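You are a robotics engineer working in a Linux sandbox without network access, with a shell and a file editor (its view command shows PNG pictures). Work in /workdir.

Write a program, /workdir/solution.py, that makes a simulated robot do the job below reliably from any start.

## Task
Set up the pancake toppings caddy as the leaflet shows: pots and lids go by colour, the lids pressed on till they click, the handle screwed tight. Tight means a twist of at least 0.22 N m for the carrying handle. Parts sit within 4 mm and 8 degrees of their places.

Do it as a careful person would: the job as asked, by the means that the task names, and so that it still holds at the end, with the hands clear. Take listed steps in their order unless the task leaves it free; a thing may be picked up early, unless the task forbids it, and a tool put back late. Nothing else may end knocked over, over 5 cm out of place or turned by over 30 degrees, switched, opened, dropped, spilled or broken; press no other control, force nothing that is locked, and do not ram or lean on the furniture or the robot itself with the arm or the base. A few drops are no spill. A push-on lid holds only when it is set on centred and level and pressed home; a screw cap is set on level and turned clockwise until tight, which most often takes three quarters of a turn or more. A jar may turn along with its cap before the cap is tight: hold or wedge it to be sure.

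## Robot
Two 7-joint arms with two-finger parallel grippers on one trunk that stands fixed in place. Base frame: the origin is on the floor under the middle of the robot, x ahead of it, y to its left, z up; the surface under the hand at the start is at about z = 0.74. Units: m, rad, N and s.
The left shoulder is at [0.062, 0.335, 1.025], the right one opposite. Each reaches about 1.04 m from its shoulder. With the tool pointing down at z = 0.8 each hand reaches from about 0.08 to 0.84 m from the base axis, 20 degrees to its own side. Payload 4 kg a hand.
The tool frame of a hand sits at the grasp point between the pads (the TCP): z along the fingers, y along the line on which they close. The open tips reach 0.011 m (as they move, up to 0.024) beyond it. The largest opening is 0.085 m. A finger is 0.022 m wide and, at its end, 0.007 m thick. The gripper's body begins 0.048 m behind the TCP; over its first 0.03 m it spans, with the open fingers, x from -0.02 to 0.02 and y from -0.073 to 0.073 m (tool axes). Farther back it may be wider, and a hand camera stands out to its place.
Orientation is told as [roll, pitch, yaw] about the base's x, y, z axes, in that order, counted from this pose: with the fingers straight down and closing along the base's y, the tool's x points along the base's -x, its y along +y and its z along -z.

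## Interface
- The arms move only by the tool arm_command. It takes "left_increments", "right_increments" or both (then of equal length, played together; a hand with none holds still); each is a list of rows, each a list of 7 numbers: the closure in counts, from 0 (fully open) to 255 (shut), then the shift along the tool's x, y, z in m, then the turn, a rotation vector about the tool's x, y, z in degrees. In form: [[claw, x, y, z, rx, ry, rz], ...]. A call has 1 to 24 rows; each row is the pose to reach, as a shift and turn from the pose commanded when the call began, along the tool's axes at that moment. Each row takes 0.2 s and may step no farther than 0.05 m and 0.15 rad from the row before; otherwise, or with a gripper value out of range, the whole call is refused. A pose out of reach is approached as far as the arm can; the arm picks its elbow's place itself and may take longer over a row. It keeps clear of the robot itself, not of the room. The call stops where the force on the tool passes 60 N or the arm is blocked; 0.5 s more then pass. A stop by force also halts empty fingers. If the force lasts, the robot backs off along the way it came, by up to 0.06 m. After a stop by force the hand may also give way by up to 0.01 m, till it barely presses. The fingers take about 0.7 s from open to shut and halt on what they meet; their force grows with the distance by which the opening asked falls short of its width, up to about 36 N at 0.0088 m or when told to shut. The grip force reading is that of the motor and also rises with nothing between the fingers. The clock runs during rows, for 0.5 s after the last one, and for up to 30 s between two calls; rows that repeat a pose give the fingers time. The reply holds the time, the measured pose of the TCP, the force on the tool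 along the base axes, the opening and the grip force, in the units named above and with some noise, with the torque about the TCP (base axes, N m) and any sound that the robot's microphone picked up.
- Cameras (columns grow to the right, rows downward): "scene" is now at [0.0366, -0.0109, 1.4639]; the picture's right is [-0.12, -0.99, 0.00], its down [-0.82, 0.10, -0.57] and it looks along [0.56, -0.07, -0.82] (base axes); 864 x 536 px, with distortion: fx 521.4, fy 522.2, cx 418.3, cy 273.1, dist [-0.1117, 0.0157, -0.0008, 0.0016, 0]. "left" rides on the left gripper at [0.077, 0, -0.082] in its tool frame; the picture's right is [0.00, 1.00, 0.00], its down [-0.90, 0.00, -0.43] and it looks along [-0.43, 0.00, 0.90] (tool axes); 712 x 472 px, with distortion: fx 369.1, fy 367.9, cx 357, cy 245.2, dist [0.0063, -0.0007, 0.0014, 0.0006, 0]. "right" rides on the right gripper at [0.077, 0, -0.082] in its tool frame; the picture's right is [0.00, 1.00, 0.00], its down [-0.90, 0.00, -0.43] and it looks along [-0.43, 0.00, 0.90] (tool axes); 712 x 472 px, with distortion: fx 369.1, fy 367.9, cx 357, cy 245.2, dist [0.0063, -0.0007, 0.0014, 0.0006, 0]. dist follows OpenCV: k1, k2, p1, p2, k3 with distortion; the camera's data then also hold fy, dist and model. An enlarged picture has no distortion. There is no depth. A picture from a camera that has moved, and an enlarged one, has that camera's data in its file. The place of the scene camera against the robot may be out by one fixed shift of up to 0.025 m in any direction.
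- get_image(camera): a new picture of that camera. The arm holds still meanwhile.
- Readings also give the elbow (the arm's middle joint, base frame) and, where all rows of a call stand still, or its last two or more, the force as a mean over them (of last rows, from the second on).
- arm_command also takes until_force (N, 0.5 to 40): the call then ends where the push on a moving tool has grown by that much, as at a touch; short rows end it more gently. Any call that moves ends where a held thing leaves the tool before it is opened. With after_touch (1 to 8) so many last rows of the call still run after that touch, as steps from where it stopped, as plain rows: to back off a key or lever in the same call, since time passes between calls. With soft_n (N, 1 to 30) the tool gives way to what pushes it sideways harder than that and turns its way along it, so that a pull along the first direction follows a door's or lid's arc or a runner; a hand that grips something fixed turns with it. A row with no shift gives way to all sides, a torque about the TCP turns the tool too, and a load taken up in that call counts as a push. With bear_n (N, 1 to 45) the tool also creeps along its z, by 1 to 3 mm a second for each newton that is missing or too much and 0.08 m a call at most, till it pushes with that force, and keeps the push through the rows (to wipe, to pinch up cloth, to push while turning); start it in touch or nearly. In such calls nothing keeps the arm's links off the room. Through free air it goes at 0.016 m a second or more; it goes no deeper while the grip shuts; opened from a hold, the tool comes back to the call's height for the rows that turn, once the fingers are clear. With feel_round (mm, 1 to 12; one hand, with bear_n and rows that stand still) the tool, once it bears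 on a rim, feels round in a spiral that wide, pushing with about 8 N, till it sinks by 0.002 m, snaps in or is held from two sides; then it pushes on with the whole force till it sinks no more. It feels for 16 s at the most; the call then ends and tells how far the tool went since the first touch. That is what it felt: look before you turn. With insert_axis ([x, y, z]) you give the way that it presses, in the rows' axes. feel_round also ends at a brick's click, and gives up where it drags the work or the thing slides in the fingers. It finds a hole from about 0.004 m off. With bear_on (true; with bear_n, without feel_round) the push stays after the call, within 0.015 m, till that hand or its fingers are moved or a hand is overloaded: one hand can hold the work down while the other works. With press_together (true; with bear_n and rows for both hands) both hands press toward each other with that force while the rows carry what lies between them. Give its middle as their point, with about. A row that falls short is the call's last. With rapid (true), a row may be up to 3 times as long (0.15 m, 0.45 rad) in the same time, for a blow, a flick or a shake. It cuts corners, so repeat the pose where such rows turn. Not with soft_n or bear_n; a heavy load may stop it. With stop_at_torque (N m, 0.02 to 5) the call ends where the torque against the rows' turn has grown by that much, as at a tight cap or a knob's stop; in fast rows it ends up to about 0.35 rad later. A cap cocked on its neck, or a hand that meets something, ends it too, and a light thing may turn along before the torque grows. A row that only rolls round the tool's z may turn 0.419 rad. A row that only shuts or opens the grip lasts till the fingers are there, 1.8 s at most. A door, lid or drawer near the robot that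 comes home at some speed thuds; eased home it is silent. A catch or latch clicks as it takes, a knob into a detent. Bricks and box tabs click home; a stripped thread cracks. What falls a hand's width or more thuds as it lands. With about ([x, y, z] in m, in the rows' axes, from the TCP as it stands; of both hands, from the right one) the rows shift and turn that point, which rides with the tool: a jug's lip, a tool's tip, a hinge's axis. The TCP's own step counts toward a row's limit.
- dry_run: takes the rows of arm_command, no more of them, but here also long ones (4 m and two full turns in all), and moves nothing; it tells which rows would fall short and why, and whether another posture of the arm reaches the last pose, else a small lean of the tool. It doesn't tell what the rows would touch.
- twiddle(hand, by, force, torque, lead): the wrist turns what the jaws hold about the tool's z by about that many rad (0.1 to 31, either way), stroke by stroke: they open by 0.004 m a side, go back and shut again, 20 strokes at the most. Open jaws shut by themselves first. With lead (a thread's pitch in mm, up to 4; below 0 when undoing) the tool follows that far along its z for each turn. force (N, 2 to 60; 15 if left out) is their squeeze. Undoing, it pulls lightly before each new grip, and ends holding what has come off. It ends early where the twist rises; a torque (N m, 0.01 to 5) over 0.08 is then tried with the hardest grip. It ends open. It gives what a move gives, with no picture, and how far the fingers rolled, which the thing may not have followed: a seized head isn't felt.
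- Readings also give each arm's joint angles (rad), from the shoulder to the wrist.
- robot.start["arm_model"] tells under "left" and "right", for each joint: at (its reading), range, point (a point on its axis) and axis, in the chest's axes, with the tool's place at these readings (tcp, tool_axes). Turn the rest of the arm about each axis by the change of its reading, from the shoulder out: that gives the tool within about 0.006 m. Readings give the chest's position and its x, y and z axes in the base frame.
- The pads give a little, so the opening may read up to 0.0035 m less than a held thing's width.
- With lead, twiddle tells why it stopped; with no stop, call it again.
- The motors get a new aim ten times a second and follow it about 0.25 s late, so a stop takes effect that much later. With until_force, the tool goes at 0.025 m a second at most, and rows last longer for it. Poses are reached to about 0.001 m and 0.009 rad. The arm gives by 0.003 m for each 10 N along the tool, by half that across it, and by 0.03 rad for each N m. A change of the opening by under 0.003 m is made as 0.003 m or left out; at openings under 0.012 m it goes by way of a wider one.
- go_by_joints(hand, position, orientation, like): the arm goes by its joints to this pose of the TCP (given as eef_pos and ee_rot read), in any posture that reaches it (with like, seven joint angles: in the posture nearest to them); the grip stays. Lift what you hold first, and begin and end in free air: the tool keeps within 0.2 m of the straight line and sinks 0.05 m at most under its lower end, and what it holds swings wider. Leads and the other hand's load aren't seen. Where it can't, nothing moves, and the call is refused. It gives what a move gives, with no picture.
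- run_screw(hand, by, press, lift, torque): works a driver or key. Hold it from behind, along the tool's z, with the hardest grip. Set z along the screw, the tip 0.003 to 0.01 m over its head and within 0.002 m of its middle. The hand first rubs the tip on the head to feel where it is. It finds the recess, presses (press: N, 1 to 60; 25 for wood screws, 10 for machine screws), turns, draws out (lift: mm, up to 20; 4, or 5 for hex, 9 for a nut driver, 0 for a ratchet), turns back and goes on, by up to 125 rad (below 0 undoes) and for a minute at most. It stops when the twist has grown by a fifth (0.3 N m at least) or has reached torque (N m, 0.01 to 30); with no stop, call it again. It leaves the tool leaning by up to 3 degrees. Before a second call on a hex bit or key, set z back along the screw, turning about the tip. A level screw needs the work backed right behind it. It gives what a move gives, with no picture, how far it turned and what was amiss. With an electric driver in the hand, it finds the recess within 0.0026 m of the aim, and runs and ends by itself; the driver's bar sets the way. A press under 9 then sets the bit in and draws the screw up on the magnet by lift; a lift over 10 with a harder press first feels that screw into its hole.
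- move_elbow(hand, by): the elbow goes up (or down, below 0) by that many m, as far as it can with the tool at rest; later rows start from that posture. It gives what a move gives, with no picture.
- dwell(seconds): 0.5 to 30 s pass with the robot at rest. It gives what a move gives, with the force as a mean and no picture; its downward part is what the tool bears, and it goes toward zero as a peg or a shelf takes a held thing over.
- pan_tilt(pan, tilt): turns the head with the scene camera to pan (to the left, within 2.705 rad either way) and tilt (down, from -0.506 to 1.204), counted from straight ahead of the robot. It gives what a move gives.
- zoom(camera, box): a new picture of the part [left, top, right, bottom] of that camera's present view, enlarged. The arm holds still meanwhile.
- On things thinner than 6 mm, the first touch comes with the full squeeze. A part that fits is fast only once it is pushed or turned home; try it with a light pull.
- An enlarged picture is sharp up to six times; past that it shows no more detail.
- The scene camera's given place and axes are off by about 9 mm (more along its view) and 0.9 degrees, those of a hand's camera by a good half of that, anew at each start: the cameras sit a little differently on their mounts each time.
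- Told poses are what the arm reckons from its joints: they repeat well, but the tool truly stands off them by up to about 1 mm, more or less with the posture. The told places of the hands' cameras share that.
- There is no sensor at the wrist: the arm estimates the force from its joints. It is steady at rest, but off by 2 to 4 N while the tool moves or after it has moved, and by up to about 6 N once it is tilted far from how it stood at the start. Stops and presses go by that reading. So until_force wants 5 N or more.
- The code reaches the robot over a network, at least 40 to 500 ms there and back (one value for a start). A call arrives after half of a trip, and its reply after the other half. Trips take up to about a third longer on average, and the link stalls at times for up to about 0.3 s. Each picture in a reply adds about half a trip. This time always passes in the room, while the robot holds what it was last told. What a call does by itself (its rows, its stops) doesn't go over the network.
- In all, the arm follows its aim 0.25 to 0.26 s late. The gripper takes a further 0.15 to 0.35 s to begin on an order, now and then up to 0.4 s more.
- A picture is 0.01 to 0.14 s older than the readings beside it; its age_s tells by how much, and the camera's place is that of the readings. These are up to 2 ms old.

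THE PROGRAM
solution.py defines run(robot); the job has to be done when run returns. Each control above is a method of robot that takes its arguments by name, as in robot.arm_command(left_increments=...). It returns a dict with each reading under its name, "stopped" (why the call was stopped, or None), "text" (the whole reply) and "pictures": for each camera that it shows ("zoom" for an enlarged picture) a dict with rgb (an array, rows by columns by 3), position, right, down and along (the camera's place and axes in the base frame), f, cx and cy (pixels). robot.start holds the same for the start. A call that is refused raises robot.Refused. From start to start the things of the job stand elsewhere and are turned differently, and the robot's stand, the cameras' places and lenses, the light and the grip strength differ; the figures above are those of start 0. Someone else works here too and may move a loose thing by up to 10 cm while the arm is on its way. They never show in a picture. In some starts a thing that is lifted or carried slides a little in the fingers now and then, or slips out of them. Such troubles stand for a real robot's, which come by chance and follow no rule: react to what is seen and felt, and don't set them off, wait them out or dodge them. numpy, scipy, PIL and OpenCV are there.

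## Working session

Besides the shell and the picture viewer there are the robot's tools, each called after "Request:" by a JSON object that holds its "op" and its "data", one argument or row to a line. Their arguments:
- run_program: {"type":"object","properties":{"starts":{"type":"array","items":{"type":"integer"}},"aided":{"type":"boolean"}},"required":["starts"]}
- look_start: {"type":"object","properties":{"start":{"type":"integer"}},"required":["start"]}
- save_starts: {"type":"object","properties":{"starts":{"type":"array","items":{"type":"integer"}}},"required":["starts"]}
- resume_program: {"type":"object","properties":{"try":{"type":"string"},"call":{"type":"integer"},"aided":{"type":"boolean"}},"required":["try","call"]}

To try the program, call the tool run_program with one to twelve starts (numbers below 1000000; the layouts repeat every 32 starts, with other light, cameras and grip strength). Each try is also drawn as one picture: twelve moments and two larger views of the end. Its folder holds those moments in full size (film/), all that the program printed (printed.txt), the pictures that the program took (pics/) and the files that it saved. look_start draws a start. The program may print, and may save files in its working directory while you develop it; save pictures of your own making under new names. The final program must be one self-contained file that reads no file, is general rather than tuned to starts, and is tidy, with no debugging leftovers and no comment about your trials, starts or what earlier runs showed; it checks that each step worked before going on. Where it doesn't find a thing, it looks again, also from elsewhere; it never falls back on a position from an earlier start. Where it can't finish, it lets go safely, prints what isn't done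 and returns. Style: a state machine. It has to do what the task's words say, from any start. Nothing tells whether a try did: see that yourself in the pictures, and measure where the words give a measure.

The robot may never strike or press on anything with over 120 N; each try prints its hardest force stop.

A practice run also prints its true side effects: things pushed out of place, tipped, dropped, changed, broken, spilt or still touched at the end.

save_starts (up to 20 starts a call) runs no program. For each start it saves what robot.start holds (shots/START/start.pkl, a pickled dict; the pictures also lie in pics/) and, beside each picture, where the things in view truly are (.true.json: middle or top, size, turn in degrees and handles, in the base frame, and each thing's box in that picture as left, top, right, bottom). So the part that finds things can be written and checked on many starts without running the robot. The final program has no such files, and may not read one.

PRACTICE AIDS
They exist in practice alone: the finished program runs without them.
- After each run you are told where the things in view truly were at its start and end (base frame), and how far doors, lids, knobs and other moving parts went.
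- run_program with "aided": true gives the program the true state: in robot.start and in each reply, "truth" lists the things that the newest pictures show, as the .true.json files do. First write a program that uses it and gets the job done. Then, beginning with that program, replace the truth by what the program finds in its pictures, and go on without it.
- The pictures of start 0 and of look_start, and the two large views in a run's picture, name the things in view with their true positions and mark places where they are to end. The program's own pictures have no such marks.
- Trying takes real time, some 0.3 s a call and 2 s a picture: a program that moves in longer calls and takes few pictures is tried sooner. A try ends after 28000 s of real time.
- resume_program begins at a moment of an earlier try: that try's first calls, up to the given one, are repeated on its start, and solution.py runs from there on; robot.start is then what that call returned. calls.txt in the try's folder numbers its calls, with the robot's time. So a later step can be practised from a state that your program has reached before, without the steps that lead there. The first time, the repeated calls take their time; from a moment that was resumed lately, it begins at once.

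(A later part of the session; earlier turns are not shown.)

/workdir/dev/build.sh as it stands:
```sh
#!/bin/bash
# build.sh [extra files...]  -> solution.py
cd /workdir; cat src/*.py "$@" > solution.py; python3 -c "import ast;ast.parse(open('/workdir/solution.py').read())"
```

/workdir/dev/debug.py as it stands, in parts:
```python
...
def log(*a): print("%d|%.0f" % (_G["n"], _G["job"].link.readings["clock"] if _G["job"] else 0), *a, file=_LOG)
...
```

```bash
                state = State.RECOVER if self.troubles[self.part] < TROUBLES_PER_PART else State.GIVE_UP
        missing = [part.name for part in self.table.parts if not part.done]
        print("Not done: " + ", ".join(missing) if missing else "The caddy is set up.")

    # ---- States ----

    def calibrate(self):
        """Learns how each camera really sits on its mount, from things on the table."""
        table = self.table
        for arm in self.arms:
            arm.unfold()
        self.head.face(0)
        wide = self.head.look()
        for thing in table.search_order:
            table.put_best(thing, wide)
        flat = [part for part in table.known() if part.model in (DECK, ICE_PACK, *LIDS.values())]
        if not flat:
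            raise Trouble("nothing is in sight")
        for arm in self.arms:
            target = min(flat, key=lambda part: length(part.middle[:2] - (0.52, 0.2 * arm.side)) - part.model.radius)
            views = self.views_of(arm, target.middle, (0.34, 0.32, 0.29, 0.29, 0.26, 0.26), margin=0.06)
            if not calibrate(arm.camera, views, table, flat, doubt=0.06, freedom=0.04):
                raise Trouble(f"the {arm.name} camera's pictures do not agree")
        self.park()
        if not calibrate(self.head.camera, [self.head.look()], table, flat, doubt=0.06, freedom=0.001):
            raise Trouble("the head's picture does not agree with the hands'")
        self.calibrated = True
        return State.SURVEY

    def survey(self):
        """Finds everything that is not in the caddy yet."""
        self.park()
        wide = self.head.look()
        for thing in self.table.search_order:
            if not (thing.place and self.table.confirm(thing, [wide], 0.02) and thing.model.radius > 0.06):
                self.locate(thing, wide)
        return State.CHOOSE

    def choose(self):
        """Takes up the easiest part of the leaflet's next step."""
        table = self.table
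        waiting = [part for part in table.parts if not part.done]
        if not waiting:
            return State.INSPECT
        self.part = waiting[0]
        self.review()
        step = sorted((part for part in waiting if part.step == waiting[0].step), key=lambda part: part.middle[0])
        plans = ((part, plan_transfer(table, self.arms, part)) for part in step)
        self.part, self.plan = next(((part, plan) for part, plan in plans if plan), (self.part, None))
        if not self.plan:
            raise Trouble("no grip gets it to its place")
        if self.plan.goal.holder and table.marker(self.plan.goal.holder) is table.cooler:
            self.sight(self.plan.arm, table.cooler)
        return State.APPROACH

    def approach(self):
        """Hovers over the part and measures it; plans anew if it is not where it was thought to be."""
        table, part = self.table, self.part
        if tilt_of(part.where) > 0.5:
            self.sight(self.plan.arm, part)
            self.replan()
        for _ in range(4):
            arm, grip, planned = self.plan.arm, self.plan.grip, part.where
            arm.opening = grip.width + grip.slack
            self.go(arm, arm.in_reach(shift(z=HOVER) @ self.grip_pose()))
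            self.measure(table.marker(part), [arm.look()])
            if apart(part.where, planned) < 0.008 and room_for(arm, grip, self.grip_pose(), table.solids(part)) > 0.001:
                return State.GRASP
            self.replan()
        raise Trouble("it does not stay in one place")

    def grasp(self):
        table, part, arm, grip = self.table, self.part, self.plan.arm, self.plan.grip
        tool = self.grip_pose()
        arm.move([arm.in_reach(shift(z=HOVER - 0.01) @ tool)])
        if arm.feel(arm.in_reach(shift(z=0.03) @ tool), tool):
            raise Trouble("the fingers touched something on the way down")
        arm.settle(tool)
        if not table.confirm(table.marker(part), [arm.look()], 0.004):
            raise Trouble("it is no longer between the fingers")
        arm.set_opening(grip.width - SQUEEZE)
        if not arm.grips(grip.width):
            raise Trouble(f"the fingers shut to {arm.gap * 1000:.0f} mm")
        if not part.holder:
            table.confirm(part, [arm.look()], 0.004)
        self.held = inverse(arm.tool) @ part.where @ self.plan.way
        if part.model is SPOON:
            self.held[1, 3] = 0
        arm.rise(part.entry if part.holder else 0.025)
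        return State.CARRY

    def carry(self):
        """Brings the part over its goal and lines it up there."""
        table, part, arm, goal = self.table, self.part, self.plan.arm, self.plan.goal
        part.place = None
        self.go(arm, self.goal_pose(self.entry()))
        for _ in range(3):
            aim = self.goal_pose(self.entry())
            self.check_hold()
            view = arm.look()
            self.measure_hold(view)
            if goal.holder:
                self.measure_holder(view.behind(part.model.at(arm.tool @ self.held)))
            self.go(arm, self.goal_pose(self.entry()))
            if apart(aim, self.goal_pose(self.entry())) < 0.002:
                break
        arm.settle(self.goal_pose(self.entry()))
        return State.INSERT

    def insert(self):
        """Lowers the part by feel; the height at which it stops tells whether it went in."""
        part, arm = self.part, self.plan.arm
        if not arm.feel(self.goal_pose(0.012), self.goal_pose(-0.008)):
            raise Trouble("it met nothing at its place")
        if self.plan.goal.holder and self.height() > part.play:
            arm.command([arm.tool] * 2, bear_n=8, feel_round=4, insert_axis=(-arm.tool[2, :3]).tolist())
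            arm.feel(shift(z=-self.height() - 0.008) @ arm.tool)
        self.check_hold()
        if self.height() > part.play + 0.006 * (not self.plan.goal.holder):
            raise Trouble(f"it stopped {self.height() * 1000:.0f} mm above its place")
        if self.is_final():
            return State.SCREW if part.model is HANDLE else State.PRESS if part.model in LIDS.values() else State.RELEASE
        return State.RELEASE

    def screw(self):
        """Turns the handle down the post till the twist reaches the tight torque."""
        arm = self.plan.arm
        self.part.place, self.held = self.plan.goal, None
        for _ in range(4):
            reply = self.link.call("twiddle", hand=arm.name, by=25, force=20, torque=TIGHT_TORQUE, lead=THREAD_PITCH_MM)
            if "torque asked for" in (reply["stopped"] or ""):
                return State.RELEASE
        raise Trouble("it does not get tight")

    def press(self):
        """Presses the lid harder and harder till it clicks."""
        arm = self.plan.arm
        arm.heard, first, pushed = "", arm.tool[2, 3], 0.0
        while "snap" not in arm.heard and arm.reading("ft_force")[2] < PRESS_LIMIT and pushed < 0.06:
            pushed += 0.004
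            if arm.command([shift(z=-0.004) @ arm.tool]):
                pushed = first - arm.tool[2, 3]
                break
        arm.command([shift(z=pushed - (first - arm.tool[2, 3])) @ arm.tool])
        if "snap" not in arm.heard:
            raise Trouble("it did not click")
        return State.RELEASE

    def release(self):
        """Lets go, rises and looks whether the part stayed."""
        table, part, arm, goal = self.table, self.part, self.plan.arm, self.plan.goal
        final = self.is_final()
        arm.set_opening(max(arm.gap, self.plan.grip.width + min(self.plan.grip.slack, 0.010)))
        part.place, self.held = goal, None
        arm.rise(HOVER)
        if final and part.model is not SPOON:
            fit = table.fit(part, [arm.look()], goal.where, 0.005)
            if not part.shows_in(fit) or apart(fit.where, goal.where) > 0.004:
                raise Trouble("it does not sit in its place")
            if part is table.deck:
                table.seat_deck(fit.where)
        part.done = final
        return State.CHOOSE

    def inspect(self):
        """With the hands clear, looks once more at what shows of the finished caddy."""
        self.park()
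        return State.END

    def recover(self):
        """Gets clear after a trouble; goes on with the part if it is still in the hand, else looks for it."""
        if not self.calibrated:
            return State.CALIBRATE
        if not self.plan:
            return State.SURVEY
        part, arm = self.part, self.plan.arm
        if self.held is not None and arm.grips(self.plan.grip.width):
            arm.rise(np.clip(self.entry() - self.height(), 0.01, 0.08))
            part.place = None
            self.replan(set_down=self.troubles[part] % 2 == 0)
            return State.CARRY
        self.held = None
        if arm.tool[2, 3] < TABLE + 0.16:
            arm.set_opening(min(max(arm.gap + 0.008, self.plan.grip.width + self.plan.grip.slack), FULL_OPENING))
            arm.rise(HOVER)
        self.plan = None
        if not part.place or not part.holder:
            part.place = None
        return State.SURVEY

    def give_up(self):
        """Sets down what is in the hand and gets the hands clear."""
        if self.held is not None:
            arm = self.plan.arm
            with contextlib.suppress(Trouble):
                arm.rise(0.05)
                self.replan(set_down=True)
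                self.go(arm, self.goal_pose(self.entry()))
            arm.feel(shift(z=TABLE + 0.02 - arm.tool[2, 3]) @ arm.tool)
            arm.set_opening(self.plan.grip.width + self.plan.grip.slack)
            self.held = None
            arm.rise(HOVER)
        self.park()
        return State.END

    # ---- The present move ----

    def replan(self, set_down=False):
        held = None if self.held is None else (self.plan.arm, self.plan.grip._replace(tool=inverse(self.held)))
        plan = plan_transfer(self.table, self.arms, self.part, held, set_down)
        if not plan:
            raise Trouble("no grip gets it to its place")
        self.plan = plan

    def is_final(self):
        return self.plan.final

    def entry(self):
        return self.part.entry if self.plan.goal.holder else 0.02

    def grip_pose(self):
        return self.part.where @ self.plan.way @ self.plan.grip.tool

    def goal_pose(self, height):
        """The tool's pose with the held part that high above its goal."""
        return shift(z=height) @ self.plan.goal.where @ inverse(self.held)

    def height(self):
        return (self.plan.arm.tool @ self.held - self.plan.goal.where)[2, 3]

    def check_hold(self):
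        if not self.plan.arm.grips(self.plan.grip.width):
            raise Trouble("it slipped out of the fingers")

    def measure_hold(self, view):
        """Follows the part if it has slid or swung between the pads."""
        if self.part.model is SPOON:
            return
        tool, where = self.plan.arm.tool, self.plan.arm.tool @ self.held
        still = Fit(self.part.model, where, np.zeros(6), tool).refine([view], 0.001)
        slid = Fit(self.part.model, where, (0.004, 0, 0.004, 0, 0.05, 0), tool).refine([view], 0.008)
        if slid.support > still.support + 0.15:
            self.held = inverse(tool) @ slid.where

    def measure_holder(self, view):
        """Measures what the part is to go into, past the part; by the head if the part hides too much."""
        table = self.table
        marker = table.marker(self.plan.goal.holder)
        if self.part is not table.deck and table.confirm(marker, [view], 0.004):
            return
        carried = self.part.model.at(self.plan.arm.tool @ self.held)
        fit = table.fit(marker, [self.head.zoom(marker.middle, marker.model.radius).behind(carried)], marker.where, 0.004)
        if fit.in_sight > 30 and not marker.shows_in(fit):
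            raise Trouble(f"the {marker.name} is not where it was")

    # ---- Moving and looking ----

    def go(self, arm, goal):
        """Moves the hand, with what it holds, by a clear way; the other hand goes home first."""
        self.park(but=arm)
        self.travel(arm, goal)

    def travel(self, arm, goal):
        body = hand_model(round(1000 * max(arm.gap, arm.opening))).skin
        if self.held is not None and arm is self.plan.arm:
            body = np.vstack([body, moved(self.held, self.part.model.skin)])
        arm.move(route(arm, goal, body, self.table.solids()))

    def park(self, but=None):
        for arm in self.arms:
            if arm is not but and apart(arm.tool, arm.home) > 0.03:
                self.travel(arm, arm.home)

    def views_of(self, arm, point, distances, margin=0.025):
        """Pictures of a point by the hand's camera, from as many sides as there are distances."""
        views, used = [], []
        for distance in distances:
            tools = (tool for farther in (0, 0.04, 0.09)
                     for tool in viewpoints(arm, point, distance + farther, used, self.table.solids(), margin))
            tool = next(tools, None)
            if tool is None:
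                raise Trouble(f"the {arm.name} hand finds no place to look from")
            self.go(arm, tool)
            used.append(tool)
            views.append(arm.look())
        return views

    def measure(self, thing, views):
        """Measures the thing in the views; searches them if someone has moved it."""
        if not (self.table.confirm(thing, views, min(thing.model.radius / 4, 0.02))
                or self.table.seek(thing, views, thing.middle, MOVED_AT_MOST)):
            raise Trouble(f"the {thing.name} is not where it was")

    def sight(self, arm, thing):
        """Measures the thing closely, from two sides."""
        views = self.views_of(arm, thing.middle, [0.15 + 0.7 * thing.model.radius] * 2)
        if not (tilt_of(thing.where) > 0.5 and self.table.seek(thing, views, thing.middle, 0.04)):
            self.measure(thing, views)

    def locate(self, thing, wide):
        """Searches the whole table: in the head's picture, then with the hands' cameras."""
        table = self.table
        thing.place = None
        guesses = [moved(fit.where, thing.model.middle) for fit in table.candidates(thing, [wide])[:3]]
        for guess in guesses:
            if table.seek(thing, [self.head.zoom(guess, thing.model.radius + 0.04)], guess, 0.04):
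                return
        for spot in guesses + [np.array([x, y, TABLE]) for x in (0.75, 0.45) for y in (0.3, 0.05, -0.2, -0.45)]:
            arm = self.arms[int(spot[1] < 0)]
            with contextlib.suppress(Trouble):
                if table.seek(thing, self.views_of(arm, spot, (0.3, 0.3), margin=0.05), spot, 0.2):
                    return
        raise Trouble(f"the {thing.name} is nowhere to be seen")

    def review(self):
        """Glances over the table and follows the loose things that someone has moved."""
        table, wide = self.table, self.head.look()
        for thing in table.search_order:
            if thing.place and not thing.holder and table.marker(thing) is thing:
                fit = table.fit(thing, [wide], thing.where, 0.008)
                if fit.in_sight > 20 and fit.support < 0.6 * thing.enough:
                    table.seek(thing, [self.head.zoom(thing.middle, MOVED_AT_MOST + thing.model.radius)],
                               thing.middle, MOVED_AT_MOST)


def run(robot):
    Job(robot).run()
EOF
python3 - <<'EOF'
p='/workdir/src/00_head.py'; s=open(p).read()
s=s.replace('import copy\n','import contextlib\nimport copy\n').replace('import namedtuple','import Counter, namedtuple')
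open(p,'w').write(s)
p='/workdir/src/60_planning.py'; s=open(p).read()
old=s[s.index('# The part is gripped as'):s.index('def sweeps(')]
s=s.replace(old,'''# The grip is taken on the part turned by `way`, one of its alike turns; the move is `final` if it ends in a seat.
Plan = namedtuple("Plan", "cost arm grip way goal final")


def room_for(arm, grip, tool, solids):
    """How clear the open hand stays on its way down to the tool pose."""
    skin = hand_model(round((grip.width + grip.slack) * 1000)).skin
    room = ROOM
    for height in (0, 0.015, 0.035, 0.06, 0.09):
        if room > 0.001:
            room = clearance(moved(arm.in_reach(shift(z=height) @ tool), skin), solids, room)
    return room


def easiest_hold(arm, grip, part, place, solids):
    """The alike turn of the part at the place for which the grip, and a rise from it, come easiest: (cost, turn)."""
    rise = shift(z=part.entry if place.holder else 0.025)
    tools = [place.where @ way @ grip.tool for way in part.model.alike]
    strains = [max(arm.strain(tool), arm.strain(rise @ tool)) for tool in tools]
    best = (np.inf, np.eye(4))
    for index in np.argsort(strains):
        if strains[index] >= best[0]:
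            break
        room = room_for(arm, grip, tools[index], solids)
        cost = strains[index] + 3 * (1 - room / ROOM) ** 2
        if room > 0.001 and cost < best[0]:
            best = (cost, part.model.alike[index])
    return best


def resting_places(table, part):
    """Where the part may be set down to take it with another grip or the other hand."""
    if part.model is SPOON:
        return table.vacant(part, table.rack, RACK_HOLES) + table.vacant(part, table.cooler, part.seats)
    return [Place(None, level(spot, yaw) @ rest) for spot in table.free_spots(part) for rest in part.rests
            for yaw in ([0] if part.model.round and not tilt_of(rest) else np.radians([0, 120, 240]))]


def plan_transfer(table, arms, part, held=None, set_down=False):
    """The first move on the cheapest way into a seat, or None.

    `held` is the (arm, grip) that has the part now; with `set_down` it is to be set down and taken anew first.
    """
    options = [(arm, grip) for arm in arms for grip in part.grips] + ([held] if held else [])
    solids = table.solids(part)

    def holds(place):
        return place, [easiest_hold(arm, grip, part, place, solids) for arm, grip in options]

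    def cheapest(origin, targets):
        plans = [Plan(pick + put + grip.cost + to_go, arm, grip, way, place._replace(seat=place.seat @ turned), not to_go)
                 for (place, target), to_go in targets
                 for (arm, grip), (pick, way), (put, turned) in zip(options, origin, target) if grip.final or to_go]
        return min(plans, key=lambda plan: plan.cost, default=Plan(np.inf, *[None] * 5))

    start = [(0 if option is held else np.inf, np.eye(4)) for option in options] if held else holds(part.place)[1]
    finals = [(holds(seat), 0) for seat in table.vacant(part, table.cooler, part.seats)]
    regrips = []
    if set_down or cheapest(start, finals).cost > REGRIP_COST + 2:
        rests = [holds(place) for place in resting_places(table, part)]
        for _ in range(2):
            regrips = [(rest, REGRIP_COST + cheapest(rest[1], finals + regrips).cost) for rest in rests]
    plan = cheapest(start, regrips if set_down else finals + regrips)
    return plan if plan.cost < np.inf else None


''')
open(p,'w').write(s)
p='/workdir/src/50_things.py'; s=open(p).read()
old=s[s.index('class Part(Thing)'):s.index('def solids_of')]
s=s.replace(old,'''class Part(Thing):
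    """A thing that goes into one of its `seats` on the cooler, at that `step` of the leaflet.

    It is free when `entry` above the seat, and has gone in when it stops less than `play` above it.
    """

    def __init__(self, step, name, model, grips, seats, entry, play, **looks):
        super().__init__(name, model, **looks)
        self.step, self.grips, self.seats, self.entry, self.play = step, grips, seats, entry, play
        self.done = False


def caddy_parts():
    """The parts in the leaflet's order."""
    leans = (0, 12, -12, 24, -24, 36, -36)
    bays = [shift(x, 0, FLOOR_HEIGHT) for x in (0.05, -0.05)]
    pack_grips = grips_from_above(0.054, 0.004, (0, 15, -15, 30, -30, 45, -45), [90], (0.033, -0.033), (0.012, 0.006),
                                  (0, 6, -6))
    deck_grips = grips_from_above(0.028, 0.0155, leans[:5], range(0, 360, 30))
    spoon_grips = grips_from_above(0.011, 0.061, leans[:3], (0, 180), slacks=(0.018,))
    parts = [Part(2, "ice pack", ICE_PACK, pack_grips, bays, 0.022, 0.0028) for _ in bays]
    parts.append(Part(3, "deck", DECK, deck_grips, [shift(z=DECK_HEIGHT) @ way for way in turns(180)], 0.052, 0.0035))
    parts.append(Part(4, "handle", HANDLE, handle_grips(), [shift(z=DECK_HEIGHT + 0.029)], 0.024, 0.0075,
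                      rests=(np.eye(4), HANDLE_LYING), enough=0.45))
    parts += [Part(5, f"{colour} pot", POTS[colour], grips_from_above(0.052, 0.033, leans),
                   [shift(*HOLES[colour], POT_HEIGHT)], 0.036, 0.008, enough=0.5) for colour in CORNERS]
    parts += [Part(6, f"{colour} lid", LIDS[colour], grips_from_above(0.019, 0.0115, leans, final_pitch=12),
                   [shift(*HOLES[colour], POT_HEIGHT + 0.045)], 0.022, 0.010) for colour in CORNERS]
    sockets = [shift(*socket, FLOOR_HEIGHT) for socket in SOCKETS.values()]
    return parts + [Part(7, "spoon", SPOON, spoon_grips, sockets, 0.068, 0.015, enough=0.45) for _ in sockets]


''')
s=s.replace('''        for spoon, hole in zip(self.parts[-4:], RACK_HOLES):''','''        loose = [self.leaflet, self.deck, self.rack, self.cooler]
        self.loose = loose + [part for step in (2, 6, 4, 5) for part in self.parts if part.step == step]
        for spoon, hole in zip(self.parts[-4:], RACK_HOLES):''')
s=s.replace('''    def known(self):''','''    @property
    def search_order(self):
        """The things that stand on the table, plain ones first so that they are not taken for the others."""
        return [thing for thing in self.loose + self.parts[-4:] if not thing.holder]

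    def known(self):''')
s=s.replace('''    def vacant(self''','''    def seat_deck(self, where):
        """From now on the cooler's frame is that of the deck, with its coloured rings."""
        self.deck.place = Place(self.cooler, shift(z=DECK_HEIGHT))
        self.put(self.deck, where)

    def vacant(self''')
s=s.replace('''    def seek(self, thing, views''','''    def put_best(self, thing, view):
        """Takes the likeliest place in the view as a first guess."""
        thing.place = None
        for fit in self.candidates(thing, [view])[:1]:
            self.put(thing, fit.where)

    def seek(self, thing, views''')
old=s[s.index('    errors = [np.abs(misses'):]
s=s.replace(old,'''    errors = [np.median(np.abs(misses(view, edges, fit.frame))[edges.found]) for _, fit in fits for view, edges in fit.traces]
    agreed = len(errors) >= 4 and np.mean(np.array(errors) < 1.0) > 0.7
    if agreed:
        for thing, fit in fits:
            table.put(thing, fit.where)
    return agreed


''')
s=s.replace('returns how well it all agrees.','returns whether it all agrees.')
open(p,'w').write(s)
EOF
cat > dev/debug.py <<'EOF'


# ---- development hooks ----
import pickle, time, traceback
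np.set_printoptions(precision=4, suppress=True, linewidth=200)
_LOG = open("log.txt", "w", buffering=1); _REC = open("replies.pkl", "wb"); _G = {"n": 0, "truth": {}, "job": None}
_NAMES = {"cooler": "marble cooler", "deck": "caddy deck", "ice pack": "ice pack", "spoon": "topping spoon", "red pot": "cranberry pot",
          "green pot": "chives pot", "yellow pot": "apple sauce pot", "blue pot": "sour cream pot", **{c + " lid": c + " pot lid" for c in CORNERS}}
def log(*a): print("%d|%.0f" % (_G["n"], _G["job"].link.readings["clock"] if _G["job"] else 0), *a, file=_LOG)
def mm(x): return "(" + " ".join("%.1f" % (v * 1000) for v in x) + ")"
def delta(a, b): return mm(place_of(b) - place_of(a)) + "%.1fd" % np.degrees(length(to_step(inverse(a) @ b)[3:]))
def terr(thing, where):
    ts = _G["truth"].get(_NAMES.get(thing.name))
    if not ts or tilt_of(where) > 0.3: return ""
    t = min(ts, key=lambda t: length(np.array(t["centre"][:2]) - where[:2, 3]))
    return "T" + mm(np.r_[where[:2, 3] - t["centre"][:2], where[2, 3] - t["foot_top_z"][0]]) + ("" if thing.model.round else "%.1fd" % (np.degrees(wrapped(2 * (bearing(where[:2, 0]) - np.radians(t["yaw"])))) / 2))
def _strip(r): return {**r, "pictures": {k: {a: b for a, b in p.items() if a != "rgb"} for k, p in (r.get("pictures") or {}).items()}}
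_call = Link.call
def _logged_call(self, control, **k):
    _G["n"] += 1
    try: r = _call(self, control, **k)
    except Trouble:
        pickle.dump((control, k, None), _REC); raise
    pickle.dump((control, k, _strip(r)), _REC); _REC.flush()
    if r.get("pictures") and r.get("truth"):
        _G["truth"] = {}
        for t in r["truth"]: _G["truth"].setdefault(t["name"], []).append(t)
    heard = r["text"].partition("heard:")[2].strip()[:60]
    st = r.get("stopped")
    if control == "twiddle": log("   twiddle", r.get("fingers rolled"), r.get("strokes"), st, r[k["hand"] + "_eef_pos"], r[k["hand"] + "_wrist_torque"])
    elif st or heard or "feel_round" in k: log("   ", control, "STOP" if st else "", "touch" if st and "as much as was asked" in st else st or "", heard, r["text"][-200:] if "feel_round" in k else "")
    return r
Link.call = _logged_call
def _wrap(cls, name, after):
    f = getattr(cls, name)
    def g(self, *a, **k):
        r = f(self, *a, **k); after(self, r, *a, **k); return r
    setattr(cls, name, g)
_fit = Table.fit
def _logged_fit(self, thing, views, where, spread):
    f = _fit(self, thing, views, where, spread)
    import sys
    who = sys._getframe(1).f_code.co_name
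    if who in ("confirm", "release", "measure_holder", "inspect") or who == "review" and f.support < 0.6 * thing.enough and f.in_sight > 20:
        log("  fit", who[:4], thing.name, "%.2f/%d" % (f.support, f.in_sight), delta(where, f.where), terr(thing, f.where))
    return f
Table.fit = _logged_fit
def _cands(self, r, thing, views, around=None, radius=None):
    import sys
    if sys._getframe(2).f_code.co_name != "calibrate": log("  cand", thing.name, radius, *["%.2f/%d@%s%s" % (f.support, f.in_sight, mm(f.where[:2, 3]), terr(thing, f.where) if i == 0 else "") for i, f in enumerate(r[:3])])
_wrap(Table, "candidates", _cands)
_cal = calibrate
def calibrate(camera, views, table, things, doubt, freedom):
    r = _cal(camera, views, table, things, doubt, freedom); log("  calib", r, mm(to_step(camera.mount_error)), *[t.name + terr(t, t.where) for t in things]); return r
def _state(name):
    f = getattr(Job, name)
    def g(self):
        _G["job"] = self; t0 = time.process_time(); p = self.plan
        extra = ""
        if name == "approach":
            t = self.grip_pose(); extra = "%s cost %.1f w%.0f yaw %.0f lean %.0f final %s from %s to %s" % (p.arm.name, p.cost, p.grip.width * 1000, np.degrees(wrapped(yaw_and_lean(t)[0])), np.degrees(lean_of(t)), p.final, mm(self.part.middle), mm(place_of(p.goal.where)))
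        if name in ("carry",): extra = "held " + delta(inverse(p.grip.tool), self.held) + " gap %.1f" % (p.arm.gap * 1000)
        if name in ("release", "screw", "press") and self.held is not None: extra = "at " + delta(p.goal.where, p.arm.tool @ self.held) + " F%s" % p.arm.reading("ft_force")
        log(name.upper(), self.part.name if self.part else "", extra)
        try: return f(self)
        except Trouble as e:
            log("TROUBLE", e); raise
        finally:
            if time.process_time() - t0 > 8: log("  cpu %.0f" % (time.process_time() - t0))
    setattr(Job, name, g)
for _s in State:
    if _s.value: _state(_s.value)
_mh = Job.measure_hold
def _logged_mh(self, view):
    h = self.held; _mh(self, view)
    if h is not self.held: log("  SLID", delta(h, self.held))
    log("  hold", terr(self.part, self.plan.arm.tool @ self.held))
Job.measure_hold = _logged_mh
_run = run
def run(robot):
    pickle.dump(_strip(robot.start), _REC)
    try: _run(robot)
    except Exception:
        log("CRASH", traceback.format_exc()); raise
    log("END")
EOF
dev/build.sh dev/debug.py; sed -i 's/try: p=plan_transfer(t,arms,part,t.vacant(part,t.cooler,part.seats))/p=plan_transfer(t,arms,part)/; s/            except Trouble as e: out.append(.!!.+str(e)); break/            if not p: out.append("!!noplan "+part.name); break/; s/p.start@p.grip.tool/part.where@p.way@p.grip.tool/; s/if p.goal.holder is t.cooler and p.grip.final/if p.final/' dev/t18.py; sed -i 's/t.candidates(t.leaflet,v)/t.candidates(t.leaflet,[v])/' dev/lib.py; python3 dev/t18.py 0 2
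```

```text
0 3.0s iack:L2.7 y88/l15>y90/l15 | iack:R1.1 y-92/l0>y-90/l0 | deck:L0.0 y148/l0>y150/l0 | hdle:L17.2 y177/l22>y-120/l20 | hdle:R9.2 y-120/l27>y45/l55 | hdle:R0.0 y-135/l0>y-150/l0 | rpot:R0.2 y176/l0>y-180/l0 | gpot:R0.2 y-179/l0>y-150/l0 | ypot:R0.2 y-159/l0>y-150/l0 | bpot:R0.2 y-175/l0>y150/l0 | rlid:R1.0 y-178/l0>y-165/l0 | glid:R1.0 y172/l0>y-150/l0 | ylid:L1.7 y106/l0>y165/l0 | blid:R1.0 y170/l0>y-165/l0 | soon:L1.2 y-94/l0>y-180/l0 | soon:L1.2 y-94/l0>y-180/l0 | soon:L1.5 y-94/l0>y-180/l0 | soon:L2.4 y-94/l12>y-180/l12
2 3.3s iack:R3.4 y-86/l0>y-82/l0 | iack:L8.7 y88/l31>y148/l31 | iack:R0.7 y150/l0>y-82/l0 | deck:L0.0 y-162/l0>y128/l0 | hdle:L11.5 y-116/l32>y-165/l55 | hdle:R0.0 y-165/l0>y-142/l0 | rpot:R0.2 y-148/l0>y-172/l0 | gpot:R1.4 y-154/l12>y-142/l12 | ypot:R0.4 y-158/l0>y-142/l0 | bpot:R0.8 y-170/l0>y158/l0 | rlid:L1.0 y132/l0>y143/l0 | glid:R1.0 y173/l0>y-142/l0 | ylid:R1.3 y-161/l0>y-142/l0 | blid:R7.5 y174/l24>y-120/l24 | blid:L1.0 y165/l0>y143/l0 | soon:L0.8 y90/l0>y-172/l0 | soon:L0.8 y90/l0>y-172/l0 | soon:L0.8 y90/l0>y-172/l0 | soon:L0.8 y90/l0>y-172/l0
```

Request:
{"op": "run_program", "data": {
  "starts": [6,1],
  "aided": true
}}

```text
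start 6: the program ran to its end; ended at 618 s after 333 calls; force stops 0; side effects: none; picture: runs/012_start6/film.png
truly, at the start (base frame, m): marble cooler middle [0.552, -0.034, 0.783], turned 9.0 degrees; ice pack middle [0.725, 0.096, 0.748], turned 0.0 degrees; ice pack middle [0.735, -0.08, 0.748], turned 0.0 degrees; sour cream pot middle [0.743, -0.289, 0.766], turned 86.0 degrees; apple sauce pot middle [0.635, -0.22, 0.766], turned -92.0 degrees; chives pot middle [0.724, -0.202, 0.766], turned -80.0 degrees; cranberry pot middle [0.627, -0.293, 0.766], turned -89.0 degrees; caddy deck middle [0.487, 0.25, 0.754], turned 108.0 degrees; topping spoon middle [0.731, 0.428, 0.809], turned -90.0 degrees; topping spoon middle [0.732, 0.378, 0.809], turned -90.0 degrees; topping spoon middle [0.732, 0.328, 0.809], turned -90.0 degrees; topping spoon middle [0.732, 0.278, 0.809], turned -90.0 degrees; blue pot lid middle [0.766, -0.464, 0.752], turned 91.0 degrees; yellow pot lid middle [0.439, -0.291, 0.752], turned -17.0 degrees; green pot lid middle [0.552, -0.435, 0.752], turned -59.0 degrees; red pot lid middle [0.552, -0.196, 0.752], turned -115.0 degrees
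truly, at the end (base frame, m): marble cooler middle [0.552, -0.034, 0.783], turned 9.0 degrees; ice pack middle [0.501, -0.043, 0.762], turned 9.0 degrees; ice pack middle [0.602, -0.031, 0.765], turned 9.0 degrees; sour cream pot middle [0.497, -0.005, 0.797], turned 50.0 degrees; apple sauce pot middle [0.594, 0.012, 0.798], turned -58.0 degrees; chives pot middle [0.509, -0.082, 0.797], turned -64.0 degrees; cranberry pot middle [0.607, -0.064, 0.8], turned -108.0 degrees; caddy deck middle [0.552, -0.034, 0.799], turned 10.0 degrees; topping spoon middle [0.731, 0.428, 0.809], turned -90.0 degrees; topping spoon middle [0.732, 0.378, 0.809], turned -90.0 degrees; topping spoon middle [0.732, 0.328, 0.809], turned -90.0 degrees; topping spoon middle [0.732, 0.278, 0.809], turned -90.0 degrees; blue pot lid middle [0.766, -0.464, 0.752], turned 91.0 degrees; yellow pot lid middle [0.594, 0.013, 0.829], turned 21.0 degrees; green pot lid middle [0.552, -0.435, 0.752], turned -59.0 degrees; red pot lid middle [0.552, -0.196, 0.752], turned -115.0 degrees
blue pot: right arm: the arm fell short
yellow lid: it does not sit in its place
yellow lid: right arm: the arm fell short
yellow lid: right arm: the arm fell short
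yellow lid: right arm: the arm fell short
yellow lid: right arm: the arm fell short
yellow lid: right arm: the arm fell short
yellow lid: right arm: the arm fell short
yellow lid: right arm: the arm fell short
Not done: red lid, green lid, yellow lid, blue lid, spoon, spoon, spoon, spoon

start 1: the program ran to its end; ended at 429 s after 198 calls; force stops 0; side effects: none; picture: runs/012_start1/film.png
truly, at the start (base frame, m): marble cooler middle [0.49, 0.01, 0.783], turned 69.0 degrees; ice pack middle [0.735, 0.08, 0.748], turned 0.0 degrees; ice pack middle [0.687, -0.074, 0.748], turned 170.0 degrees; sour cream pot middle [0.769, -0.29, 0.766], turned -69.0 degrees; apple sauce pot middle [0.549, -0.192, 0.766], turned -146.0 degrees; chives pot middle [0.698, -0.203, 0.766], turned -78.0 degrees; cranberry pot middle [0.647, -0.308, 0.766], turned -57.0 degrees; caddy deck middle [0.489, 0.353, 0.754], turned -174.0 degrees; topping spoon middle [0.73, 0.443, 0.809], turned -81.0 degrees; topping spoon middle [0.737, 0.394, 0.809], turned -81.0 degrees; topping spoon middle [0.745, 0.344, 0.809], turned -81.0 degrees; topping spoon middle [0.752, 0.295, 0.809], turned -81.0 degrees; blue pot lid middle [0.774, -0.427, 0.752], turned -23.0 degrees; yellow pot lid middle [0.468, -0.341, 0.752], turned 170.0 degrees; green pot lid middle [0.496, -0.468, 0.752], turned -141.0 degrees; red pot lid middle [0.453, -0.198, 0.752], turned -100.0 degrees
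truly, at the end (base frame, m): marble cooler middle [0.49, 0.005, 0.783], turned 68.0 degrees; ice pack middle [0.735, 0.08, 0.748], turned 0.0 degrees; ice pack middle [0.509, 0.05, 0.762], turned 68.0 degrees; sour cream pot middle [0.769, -0.29, 0.766], turned -69.0 degrees; apple sauce pot middle [0.549, -0.192, 0.766], turned -146.0 degrees; chives pot middle [0.698, -0.203, 0.766], turned -78.0 degrees; cranberry pot middle [0.647, -0.308, 0.766], turned -57.0 degrees; caddy deck middle [0.489, 0.353, 0.754], turned -174.0 degrees; topping spoon middle [0.73, 0.443, 0.809], turned -81.0 degrees; topping spoon middle [0.737, 0.394, 0.809], turned -81.0 degrees; topping spoon middle [0.745, 0.344, 0.809], turned -81.0 degrees; topping spoon middle [0.752, 0.295, 0.809], turned -81.0 degrees; blue pot lid middle [0.774, -0.427, 0.752], turned -23.0 degrees; yellow pot lid middle [0.468, -0.341, 0.752], turned 170.0 degrees; green pot lid middle [0.496, -0.468, 0.752], turned -141.0 degrees; red pot lid middle [0.453, -0.198, 0.752], turned -100.0 degrees
ice pack: it stopped 3 mm above its place
ice pack: it does not sit in its place
ice pack: it stopped 8 mm above its place
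ice pack: it stopped 12 mm above its place
ice pack: no grip gets it to its place
ice pack: no grip gets it to its place
ice pack: no grip gets it to its place
Not done: ice pack, ice pack, deck, handle, red pot, green pot, yellow pot, blue pot, red lid, green lid, yellow lid, blue lid, spoon, spoon, spoon, spoon
```

```bash
cd /workdir
cut -c1-190 runs/012_start6/log.txt | head -150
```

```text
0|0 CALIBRATE  
4|9   cand leaflet None 0.71/178@(811.0 88.5) 0.66/178@(819.3 90.4) 0.62/178@(794.0 85.0)
4|9   cand deck None 0.64/192@(502.9 256.5)T(15.9 6.5 0.3)-1.0d
4|9   cand spoon rack None 0.85/66@(757.9 350.6) 0.86/66@(758.0 358.7) 0.71/65@(757.2 297.6)
4|9   cand cooler None 0.62/302@(561.2 -32.8)T(9.2 1.2 0.1)-0.8d 0.57/300@(567.1 -33.8) 0.58/300@(567.1 -33.6)
4|9   cand ice pack None 0.95/37@(747.2 95.4)T(22.2 -0.6 -0.0)-1.7d 0.97/29@(754.2 -84.0) 0.59/34@(745.9 68.9)
4|9   cand ice pack None 0.97/29@(754.2 -84.0)T(19.2 -4.0 -0.0)-0.8d
4|9   cand red lid None 1.00/24@(564.4 -198.8)T(12.4 -2.8 0.0) 0.79/24@(673.4 -316.3)
4|9   cand green lid None 1.00/24@(559.7 -441.3)T(7.7 -6.3 -0.0) 0.75/24@(779.9 -218.7)
4|9   cand yellow lid None 1.00/24@(446.7 -293.2)T(7.7 -2.2 -0.0) 0.67/24@(683.3 -237.4)
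4|9   cand blue lid None 0.73/22@(783.3 -478.1)T(17.3 -14.1 0.1)
4|9   cand handle None 1.00/36@(709.2 275.3) 0.33/40@(679.0 228.5)
4|9   cand red pot None 0.83/24@(637.9 -298.5)T(10.9 -5.5 0.1) 0.00/24@(662.3 -308.7)
4|9   cand green pot None 0.79/24@(739.3 -207.6)T(15.3 -5.6 0.1) 0.00/24@(773.0 -216.0) 0.00/24@(800.0 -225.0)
4|9   cand yellow pot None 0.75/24@(646.5 -224.2)T(11.5 -4.2 0.0) 0.17/24@(484.0 486.2) 0.04/24@(681.6 -237.1)
4|9   cand blue pot None 0.46/24@(762.6 -298.2)T(19.6 -9.2 0.1) 0.00/22@(599.0 -60.0) 0.00/24@(485.0 -9.0)
16|40   calib True (-3.3 -1.2 -0.1 -7.4 1.9 -3.4) ice packT(22.2 -0.6 -0.0)-1.7d ice packT(19.2 -4.0 -0.0)-0.8d deckT(-0.1 0.4 0.2)-0.2d red lidT(12.4 -2.8 0.0) green lidT(7.7 -6.3 -0.0) yel
29|70   calib True (-3.4 0.7 2.4 4.4 7.1 2.2) ice packT(-4.9 -0.6 -0.0)0.0d ice packT(-3.5 -0.6 -0.5)-0.1d deckT(-0.1 0.4 0.2)-0.2d red lidT(-1.2 -1.1 0.1) green lidT(-1.5 -0.0 -0.0) yellow 
31|76   calib True (2.4 3.2 4.8 -12.7 -2.4 -16.3) ice packT(-4.8 -0.6 -0.0)0.0d ice packT(-3.4 -0.5 -0.5)-0.1d deckT(-0.1 0.4 0.2)-0.2d red lidT(-1.2 -0.9 0.1) green lidT(-1.6 -0.3 -0.0) yel
31|76   cpu 11
31|76 SURVEY  
32|76   fit conf leaflet 0.92/179 (-30.3 4.4 -0.2)2.0d 
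32|76   fit conf deck 0.82/196 (-3.7 -0.8 -0.3)0.2d T(-3.7 -0.4 -0.1)-0.1d
32|76   fit conf spoon rack 0.62/55 (-26.3 -1.6 -0.0)0.9d 
32|76   fit conf cooler 0.67/307 (-13.2 -0.3 0.1)1.2d T(-4.0 0.9 0.2)0.3d
32|76   fit conf ice pack 0.91/33 (0.7 -0.5 -0.0)1.0d T(-4.1 -1.1 -0.1)-1.0d
32|76   fit conf ice pack 0.93/28 (0.4 0.0 -0.0)0.1d T(-3.0 -0.5 -0.5)-0.2d
32|76   fit conf red lid 1.00/24 (-0.4 0.8 -0.0)1.6d T(-1.6 -0.1 0.1)
32|76   cand red lid None 1.00/24@(550.5 -196.2)T(-1.5 -0.2 -0.0)
33|76   cand red lid 0.04 0.99/107@(548.8 -196.5)T(-3.2 -0.5 0.2)
33|76   fit conf green lid 0.96/24 (0.2 -0.8 -0.0)7.6d T(-1.4 -1.1 -0.1)
33|76   cand green lid None 0.96/24@(550.5 -435.9)T(-1.5 -0.9 -0.0)
34|76   cand green lid 0.04 0.96/103@(549.0 -436.0)T(-3.0 -1.0 0.2)
34|76   fit conf yellow lid 1.00/24 (-1.0 0.3 -0.0)1.1d T(-2.2 -0.5 0.4)
34|76   cand yellow lid None 1.00/24@(437.1 -291.5)T(-1.9 -0.5 -0.0)
35|76   cand yellow lid 0.04 0.98/116@(435.6 -291.5)T(-3.4 -0.5 0.2)
35|76   fit conf blue lid 0.82/22 (-21.1 14.6 -0.1)1.0d T(-3.8 0.5 0.0)
35|76   cand blue lid None 0.83/23@(762.5 -463.4)T(-3.5 0.6 -0.0)
36|76   cand blue lid 0.04 0.97/87@(764.4 -465.7)T(-1.6 -1.7 -0.2)
36|76   fit conf handle 1.00/36 (-25.8 -3.8 -1.7)1.6d 
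36|76   cand handle None 1.00/36@(682.5 271.1) 0.32/41@(653.0 225.4) 0.08/12@(986.4 367.3)
37|76   cand handle 0.04 0.59/95@(681.0 270.4) 0.28/106@(590.8 246.3)
37|76   fit conf red pot 0.79/24 (-13.7 5.9 -0.0)2.2d T(-2.9 0.4 0.0)
37|76   cand red pot None 0.79/24@(623.5 -292.5)T(-3.5 0.5 0.1) 0.04/24@(648.5 -301.8)
38|76   cand red pot 0.04 0.73/86@(624.1 -293.7)T(-2.9 -0.7 0.2) 0.13/84@(656.0 -313.0)
38|76   fit conf green pot 0.83/24 (-18.6 6.6 -0.1)6.0d T(-3.3 1.0 0.0)
38|76   cand green pot None 0.83/24@(719.6 -201.1)T(-4.4 0.9 0.0) 0.00/24@(758.0 -210.0)
39|76   cand green pot 0.04 0.76/79@(720.8 -202.2)T(-3.2 -0.2 0.1) 0.08/77@(763.1 -206.5)
39|76   fit conf yellow pot 0.75/24 (-15.5 5.2 -0.0)1.7d T(-4.1 1.0 0.0)
39|76   cand yellow pot None 0.79/24@(630.2 -219.0)T(-4.8 1.0 0.0) 0.21/24@(458.4 474.9) 0.04/24@(669.7 -234.4)
40|76   cand yellow pot 0.04 0.76/86@(632.1 -220.2)T(-2.9 -0.2 0.2) 0.07/83@(672.9 -234.7)
40|76   fit conf blue pot 0.54/24 (-18.2 7.0 -0.1)0.6d T(1.4 -2.2 0.0)
40|76   cand blue pot None 0.50/24@(743.6 -291.0)T(0.6 -2.0 0.1) 0.00/23@(581.0 -60.0) 0.00/24@(470.0 -12.0)
41|76   cand blue pot 0.04 0.79/77@(739.6 -289.5)T(-3.4 -0.5 -0.1)
41|76 CHOOSE  
46|94   fit conf cooler 0.51/1599 (4.5 -3.0 -0.1)0.5d T(0.5 -2.0 0.0)-0.2d
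46|94 APPROACH ice pack left cost 1.0 w54 yaw 89 lean 0 final True from (720.9 94.9 748.4) to (503.1 -43.7 754.0)
48|98   fit conf ice pack 0.98/200 (4.0 1.4 -0.1)0.5d T(-0.1 0.2 -0.2)-0.5d
48|98 GRASP ice pack 
55|106   fit conf ice pack 1.00/150 (-0.1 -0.0 0.1)0.0d T(-0.2 0.2 -0.1)-0.5d
57|108   fit conf ice pack 0.99/120 (-0.3 -0.0 -0.0)0.2d T(-0.5 0.2 -0.2)-0.3d
58|110 CARRY ice pack held (0.3 0.1 0.1)0.2d gap 54.0
60|114   hold T(-0.2 0.1 0.2)-0.2d
60|114   fit conf cooler 0.58/236 (-3.1 0.4 0.1)0.1d T(-2.6 -1.6 0.1)-0.3d
62|116   hold T(-0.3 0.8 0.2)-0.1d
62|116   fit conf cooler 0.55/241 (0.2 -0.2 -0.1)0.1d T(-2.4 -1.9 0.0)-0.4d
67|121 INSERT ice pack 
68|123     arm_command STOP touch  
68|123 RELEASE ice pack at (1.1 0.7 0.3)0.5d F[-0.1 -0.3  2.7]
71|126   fit rele ice pack 0.97/200 (1.1 1.2 -1.1)0.4d T(0.3 0.9 -1.0)-0.0d
71|126 CHOOSE ice pack 
77|143   fit conf cooler 0.61/1436 (1.5 0.5 -1.3)0.5d T(-0.9 -1.3 -1.3)0.1d
77|143 APPROACH ice pack right cost 3.5 w54 yaw -90 lean 15 final True from (732.0 -80.5 748.0) to (600.5 -27.4 752.7)
79|148   fit conf ice pack 0.97/185 (1.6 -1.4 -2.0)0.3d T(-1.4 -1.9 -2.5)0.1d
79|148 GRASP ice pack 
86|156   fit conf ice pack 1.00/161 (-0.1 -0.3 0.2)0.1d T(-1.5 -2.2 -2.2)0.2d
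88|158   fit conf ice pack 0.95/142 (-0.5 0.2 0.0)0.3d T(-2.0 -2.0 -2.2)-0.1d
89|160 CARRY ice pack held (0.3 -0.8 0.4)0.2d gap 54.0
91|162   hold T(-1.5 -2.1 -1.2)0.1d
91|162   fit conf cooler 0.66/183 (-0.6 -2.8 0.7)0.1d T(-1.5 -4.1 -0.6)0.2d
93|164   hold T(-2.2 -2.6 -1.1)0.1d
93|164   fit conf cooler 0.62/182 (0.6 -2.6 -0.0)0.0d T(-0.9 -6.8 -0.6)0.3d
95|165   hold T(-1.3 -2.6 -2.2)0.6d
95|165   fit conf cooler 0.66/166 (-0.0 -0.4 0.3)0.0d T(-0.9 -7.2 -0.3)0.3d
100|170 INSERT ice pack 
101|173     arm_command STOP touch  
101|173 RELEASE ice pack at (0.4 0.1 1.4)0.1d F[-1.4  1.2 -1.5]
104|176   fit rele ice pack 0.99/186 (0.4 0.2 0.1)0.2d T(-1.2 -2.9 -0.3)0.1d
104|176 CHOOSE ice pack 
110|193   fit conf cooler 0.45/1161 (1.4 5.0 -0.5)0.4d T(0.5 -2.2 -0.8)-0.1d
110|193 APPROACH deck left cost 0.1 w28 yaw -162 lean 0 final True from (483.3 249.6 754.4) to (552.5 -36.2 783.7)
112|197   fit conf deck 0.90/523 (3.9 0.5 0.2)0.2d T(0.2 0.1 0.0)-0.3d
112|197 GRASP deck 
119|205   fit conf deck 0.93/519 (0.2 0.0 0.2)0.0d T(0.4 0.1 0.3)-0.2d
121|207   fit conf deck 0.94/493 (-0.1 0.5 0.3)0.0d T(0.3 0.6 0.5)-0.2d
122|209 CARRY deck held (0.8 -0.5 -0.1)0.4d gap 29.2
124|213   SLID (-1.3 0.0 0.1)0.1d
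124|213   hold T(0.6 0.5 1.3)-0.2d
125|213   fit meas cooler 0.70/179 (3.9 3.6 0.1)0.2d T(4.5 1.4 -0.8)0.0d
129|218 INSERT deck 
130|220     arm_command STOP touch  
131|227     arm_command STOP stopped in row 2 (left hand): it sank and bears again, or is held from two sides; the commanded pose is now the measured one  0.0, 0.0], [0.0, 1.0, 0.0], [0.0, 0
head pan, tilt: [0.002, 0.948]
stopped in row 2 (left hand): it sank and bears again, or is held from two sides; the commanded pose is now the measured one
132|228     arm_command STOP touch  
132|228 RELEASE deck at (-0.2 2.6 0.7)0.5d F[-0.6 -0.3  3.1]
135|231   fit rele deck 1.00/505 (-0.6 2.8 1.2)0.7d T(-0.1 0.6 -0.2)-0.4d
135|231 CHOOSE deck 
136|231 APPROACH handle right cost 9.1 w36 yaw -138 lean 26 final False from (657.7 249.0 754.9) to (480.0 160.0 740.0)
142|250   cand handle 0.04 0.15/164@(652.0 247.0) 0.13/164@(653.0 246.1) 0.14/197@(637.5 184.0)
142|250   fit conf handle 0.63/205 (3.0 -0.4 -0.5)3.1d 
144|255   fit conf handle 0.58/92 (0.2 0.4 -0.8)1.2d 
144|255 GRASP handle 
151|263   fit conf handle 0.61/148 (-0.2 -0.6 0.2)2.1d 
153|265   fit conf handle 0.52/124 (-0.0 0.1 -0.1)0.9d 
154|267 CARRY handle held (-0.1 0.8 0.4)2.8d gap 35.5
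157|277   SLID (1.6 0.0 -0.7)0.3d
157|277   hold 
162|282 INSERT handle 
163|284     arm_command STOP touch  
163|284 RELEASE handle at (0.4 0.9 -0.3)0.5d F[1.1 1.1 0.5]
165|287 CHOOSE handle 
166|287 APPROACH handle left cost 0.0 w36 yaw 150 lean 0 final True from (480.0 160.0 772.0) to (551.9 -33.4 813.8)
170|300   fit conf handle 0.86/64 (0.5 1.6 -0.2)4.3d 
170|300 GRASP handle 
177|308   fit conf handle 0.91/108 (-0.6 0.6 -0.4)0.2d 
179|310   fit conf handle 0.87/87 (0.2 0.6 -0.2)0.0d 
180|312 CARRY handle held (-0.9 -0.7 0.6)0.4d gap 35.5
182|314   hold 
182|314   fit conf deck 1.00/420 (-0.0 -0.3 -0.0)0.0d T(-0.1 0.3 -0.2)-0.4d
187|320 INSERT handle 
188|322     arm_command STOP touch  
188|322 SCREW handle at (-0.6 0.7 3.5)0.2d F[-1.9 -0.4  3.4]
189|387    twiddle 15.708 6 None [0.5522, -0.0341, 0.884] [-0.06, -0.06, 0.1]
190|425    twiddle 3.142 4 the twist at the wrist rose to the torque asked for [0.5521, -0.0341, 0.8849] [0.36, -0.07, -0.06]
190|425 RELEASE handle 
193|427   fit rele handle 0.81/64 (-0.1 0.1 -0.2)3.0d 
193|427 CHOOSE handle 
194|427 APPROACH red pot right cost 0.2 w52 yaw -148 lean 0 final True from (624.1 -293.7 766.2) to (607.7 -63.9 771.3)
198|444   fit conf red pot 0.99/85 (1.1 0.5 0.3)1.8d T(-1.8 -0.3 0.4)
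198|444 GRASP red pot 
205|452   fit conf red pot 0.78/127 (-0.0 -0.2 0.3)0.5d T(-1.8 -0.4 0.7)
207|455   fit conf red pot 0.65/106 (-0.4 0.6 0.1)0.6d T(-1.2 -0.8 0.8)
208|456 CARRY red pot held (0.3 0.2 -0.2)0.8d gap 51.4
210|460   hold T(-0.9 -0.5 0.8)
210|460   fit conf deck 1.00/262 (-1.6 -1.2 -1.3)0.3d T(-1.7 -0.9 -1.5)-0.1d
212|461   hold T(-1.6 -0.9 0.5)
212|461   fit conf deck 1.00/314 (-0.4 0.1 0.0)0.0d T(-2.0 -0.8 -1.5)-0.1d
217|466 INSERT red pot 
218|469     arm_command STOP touch  
```

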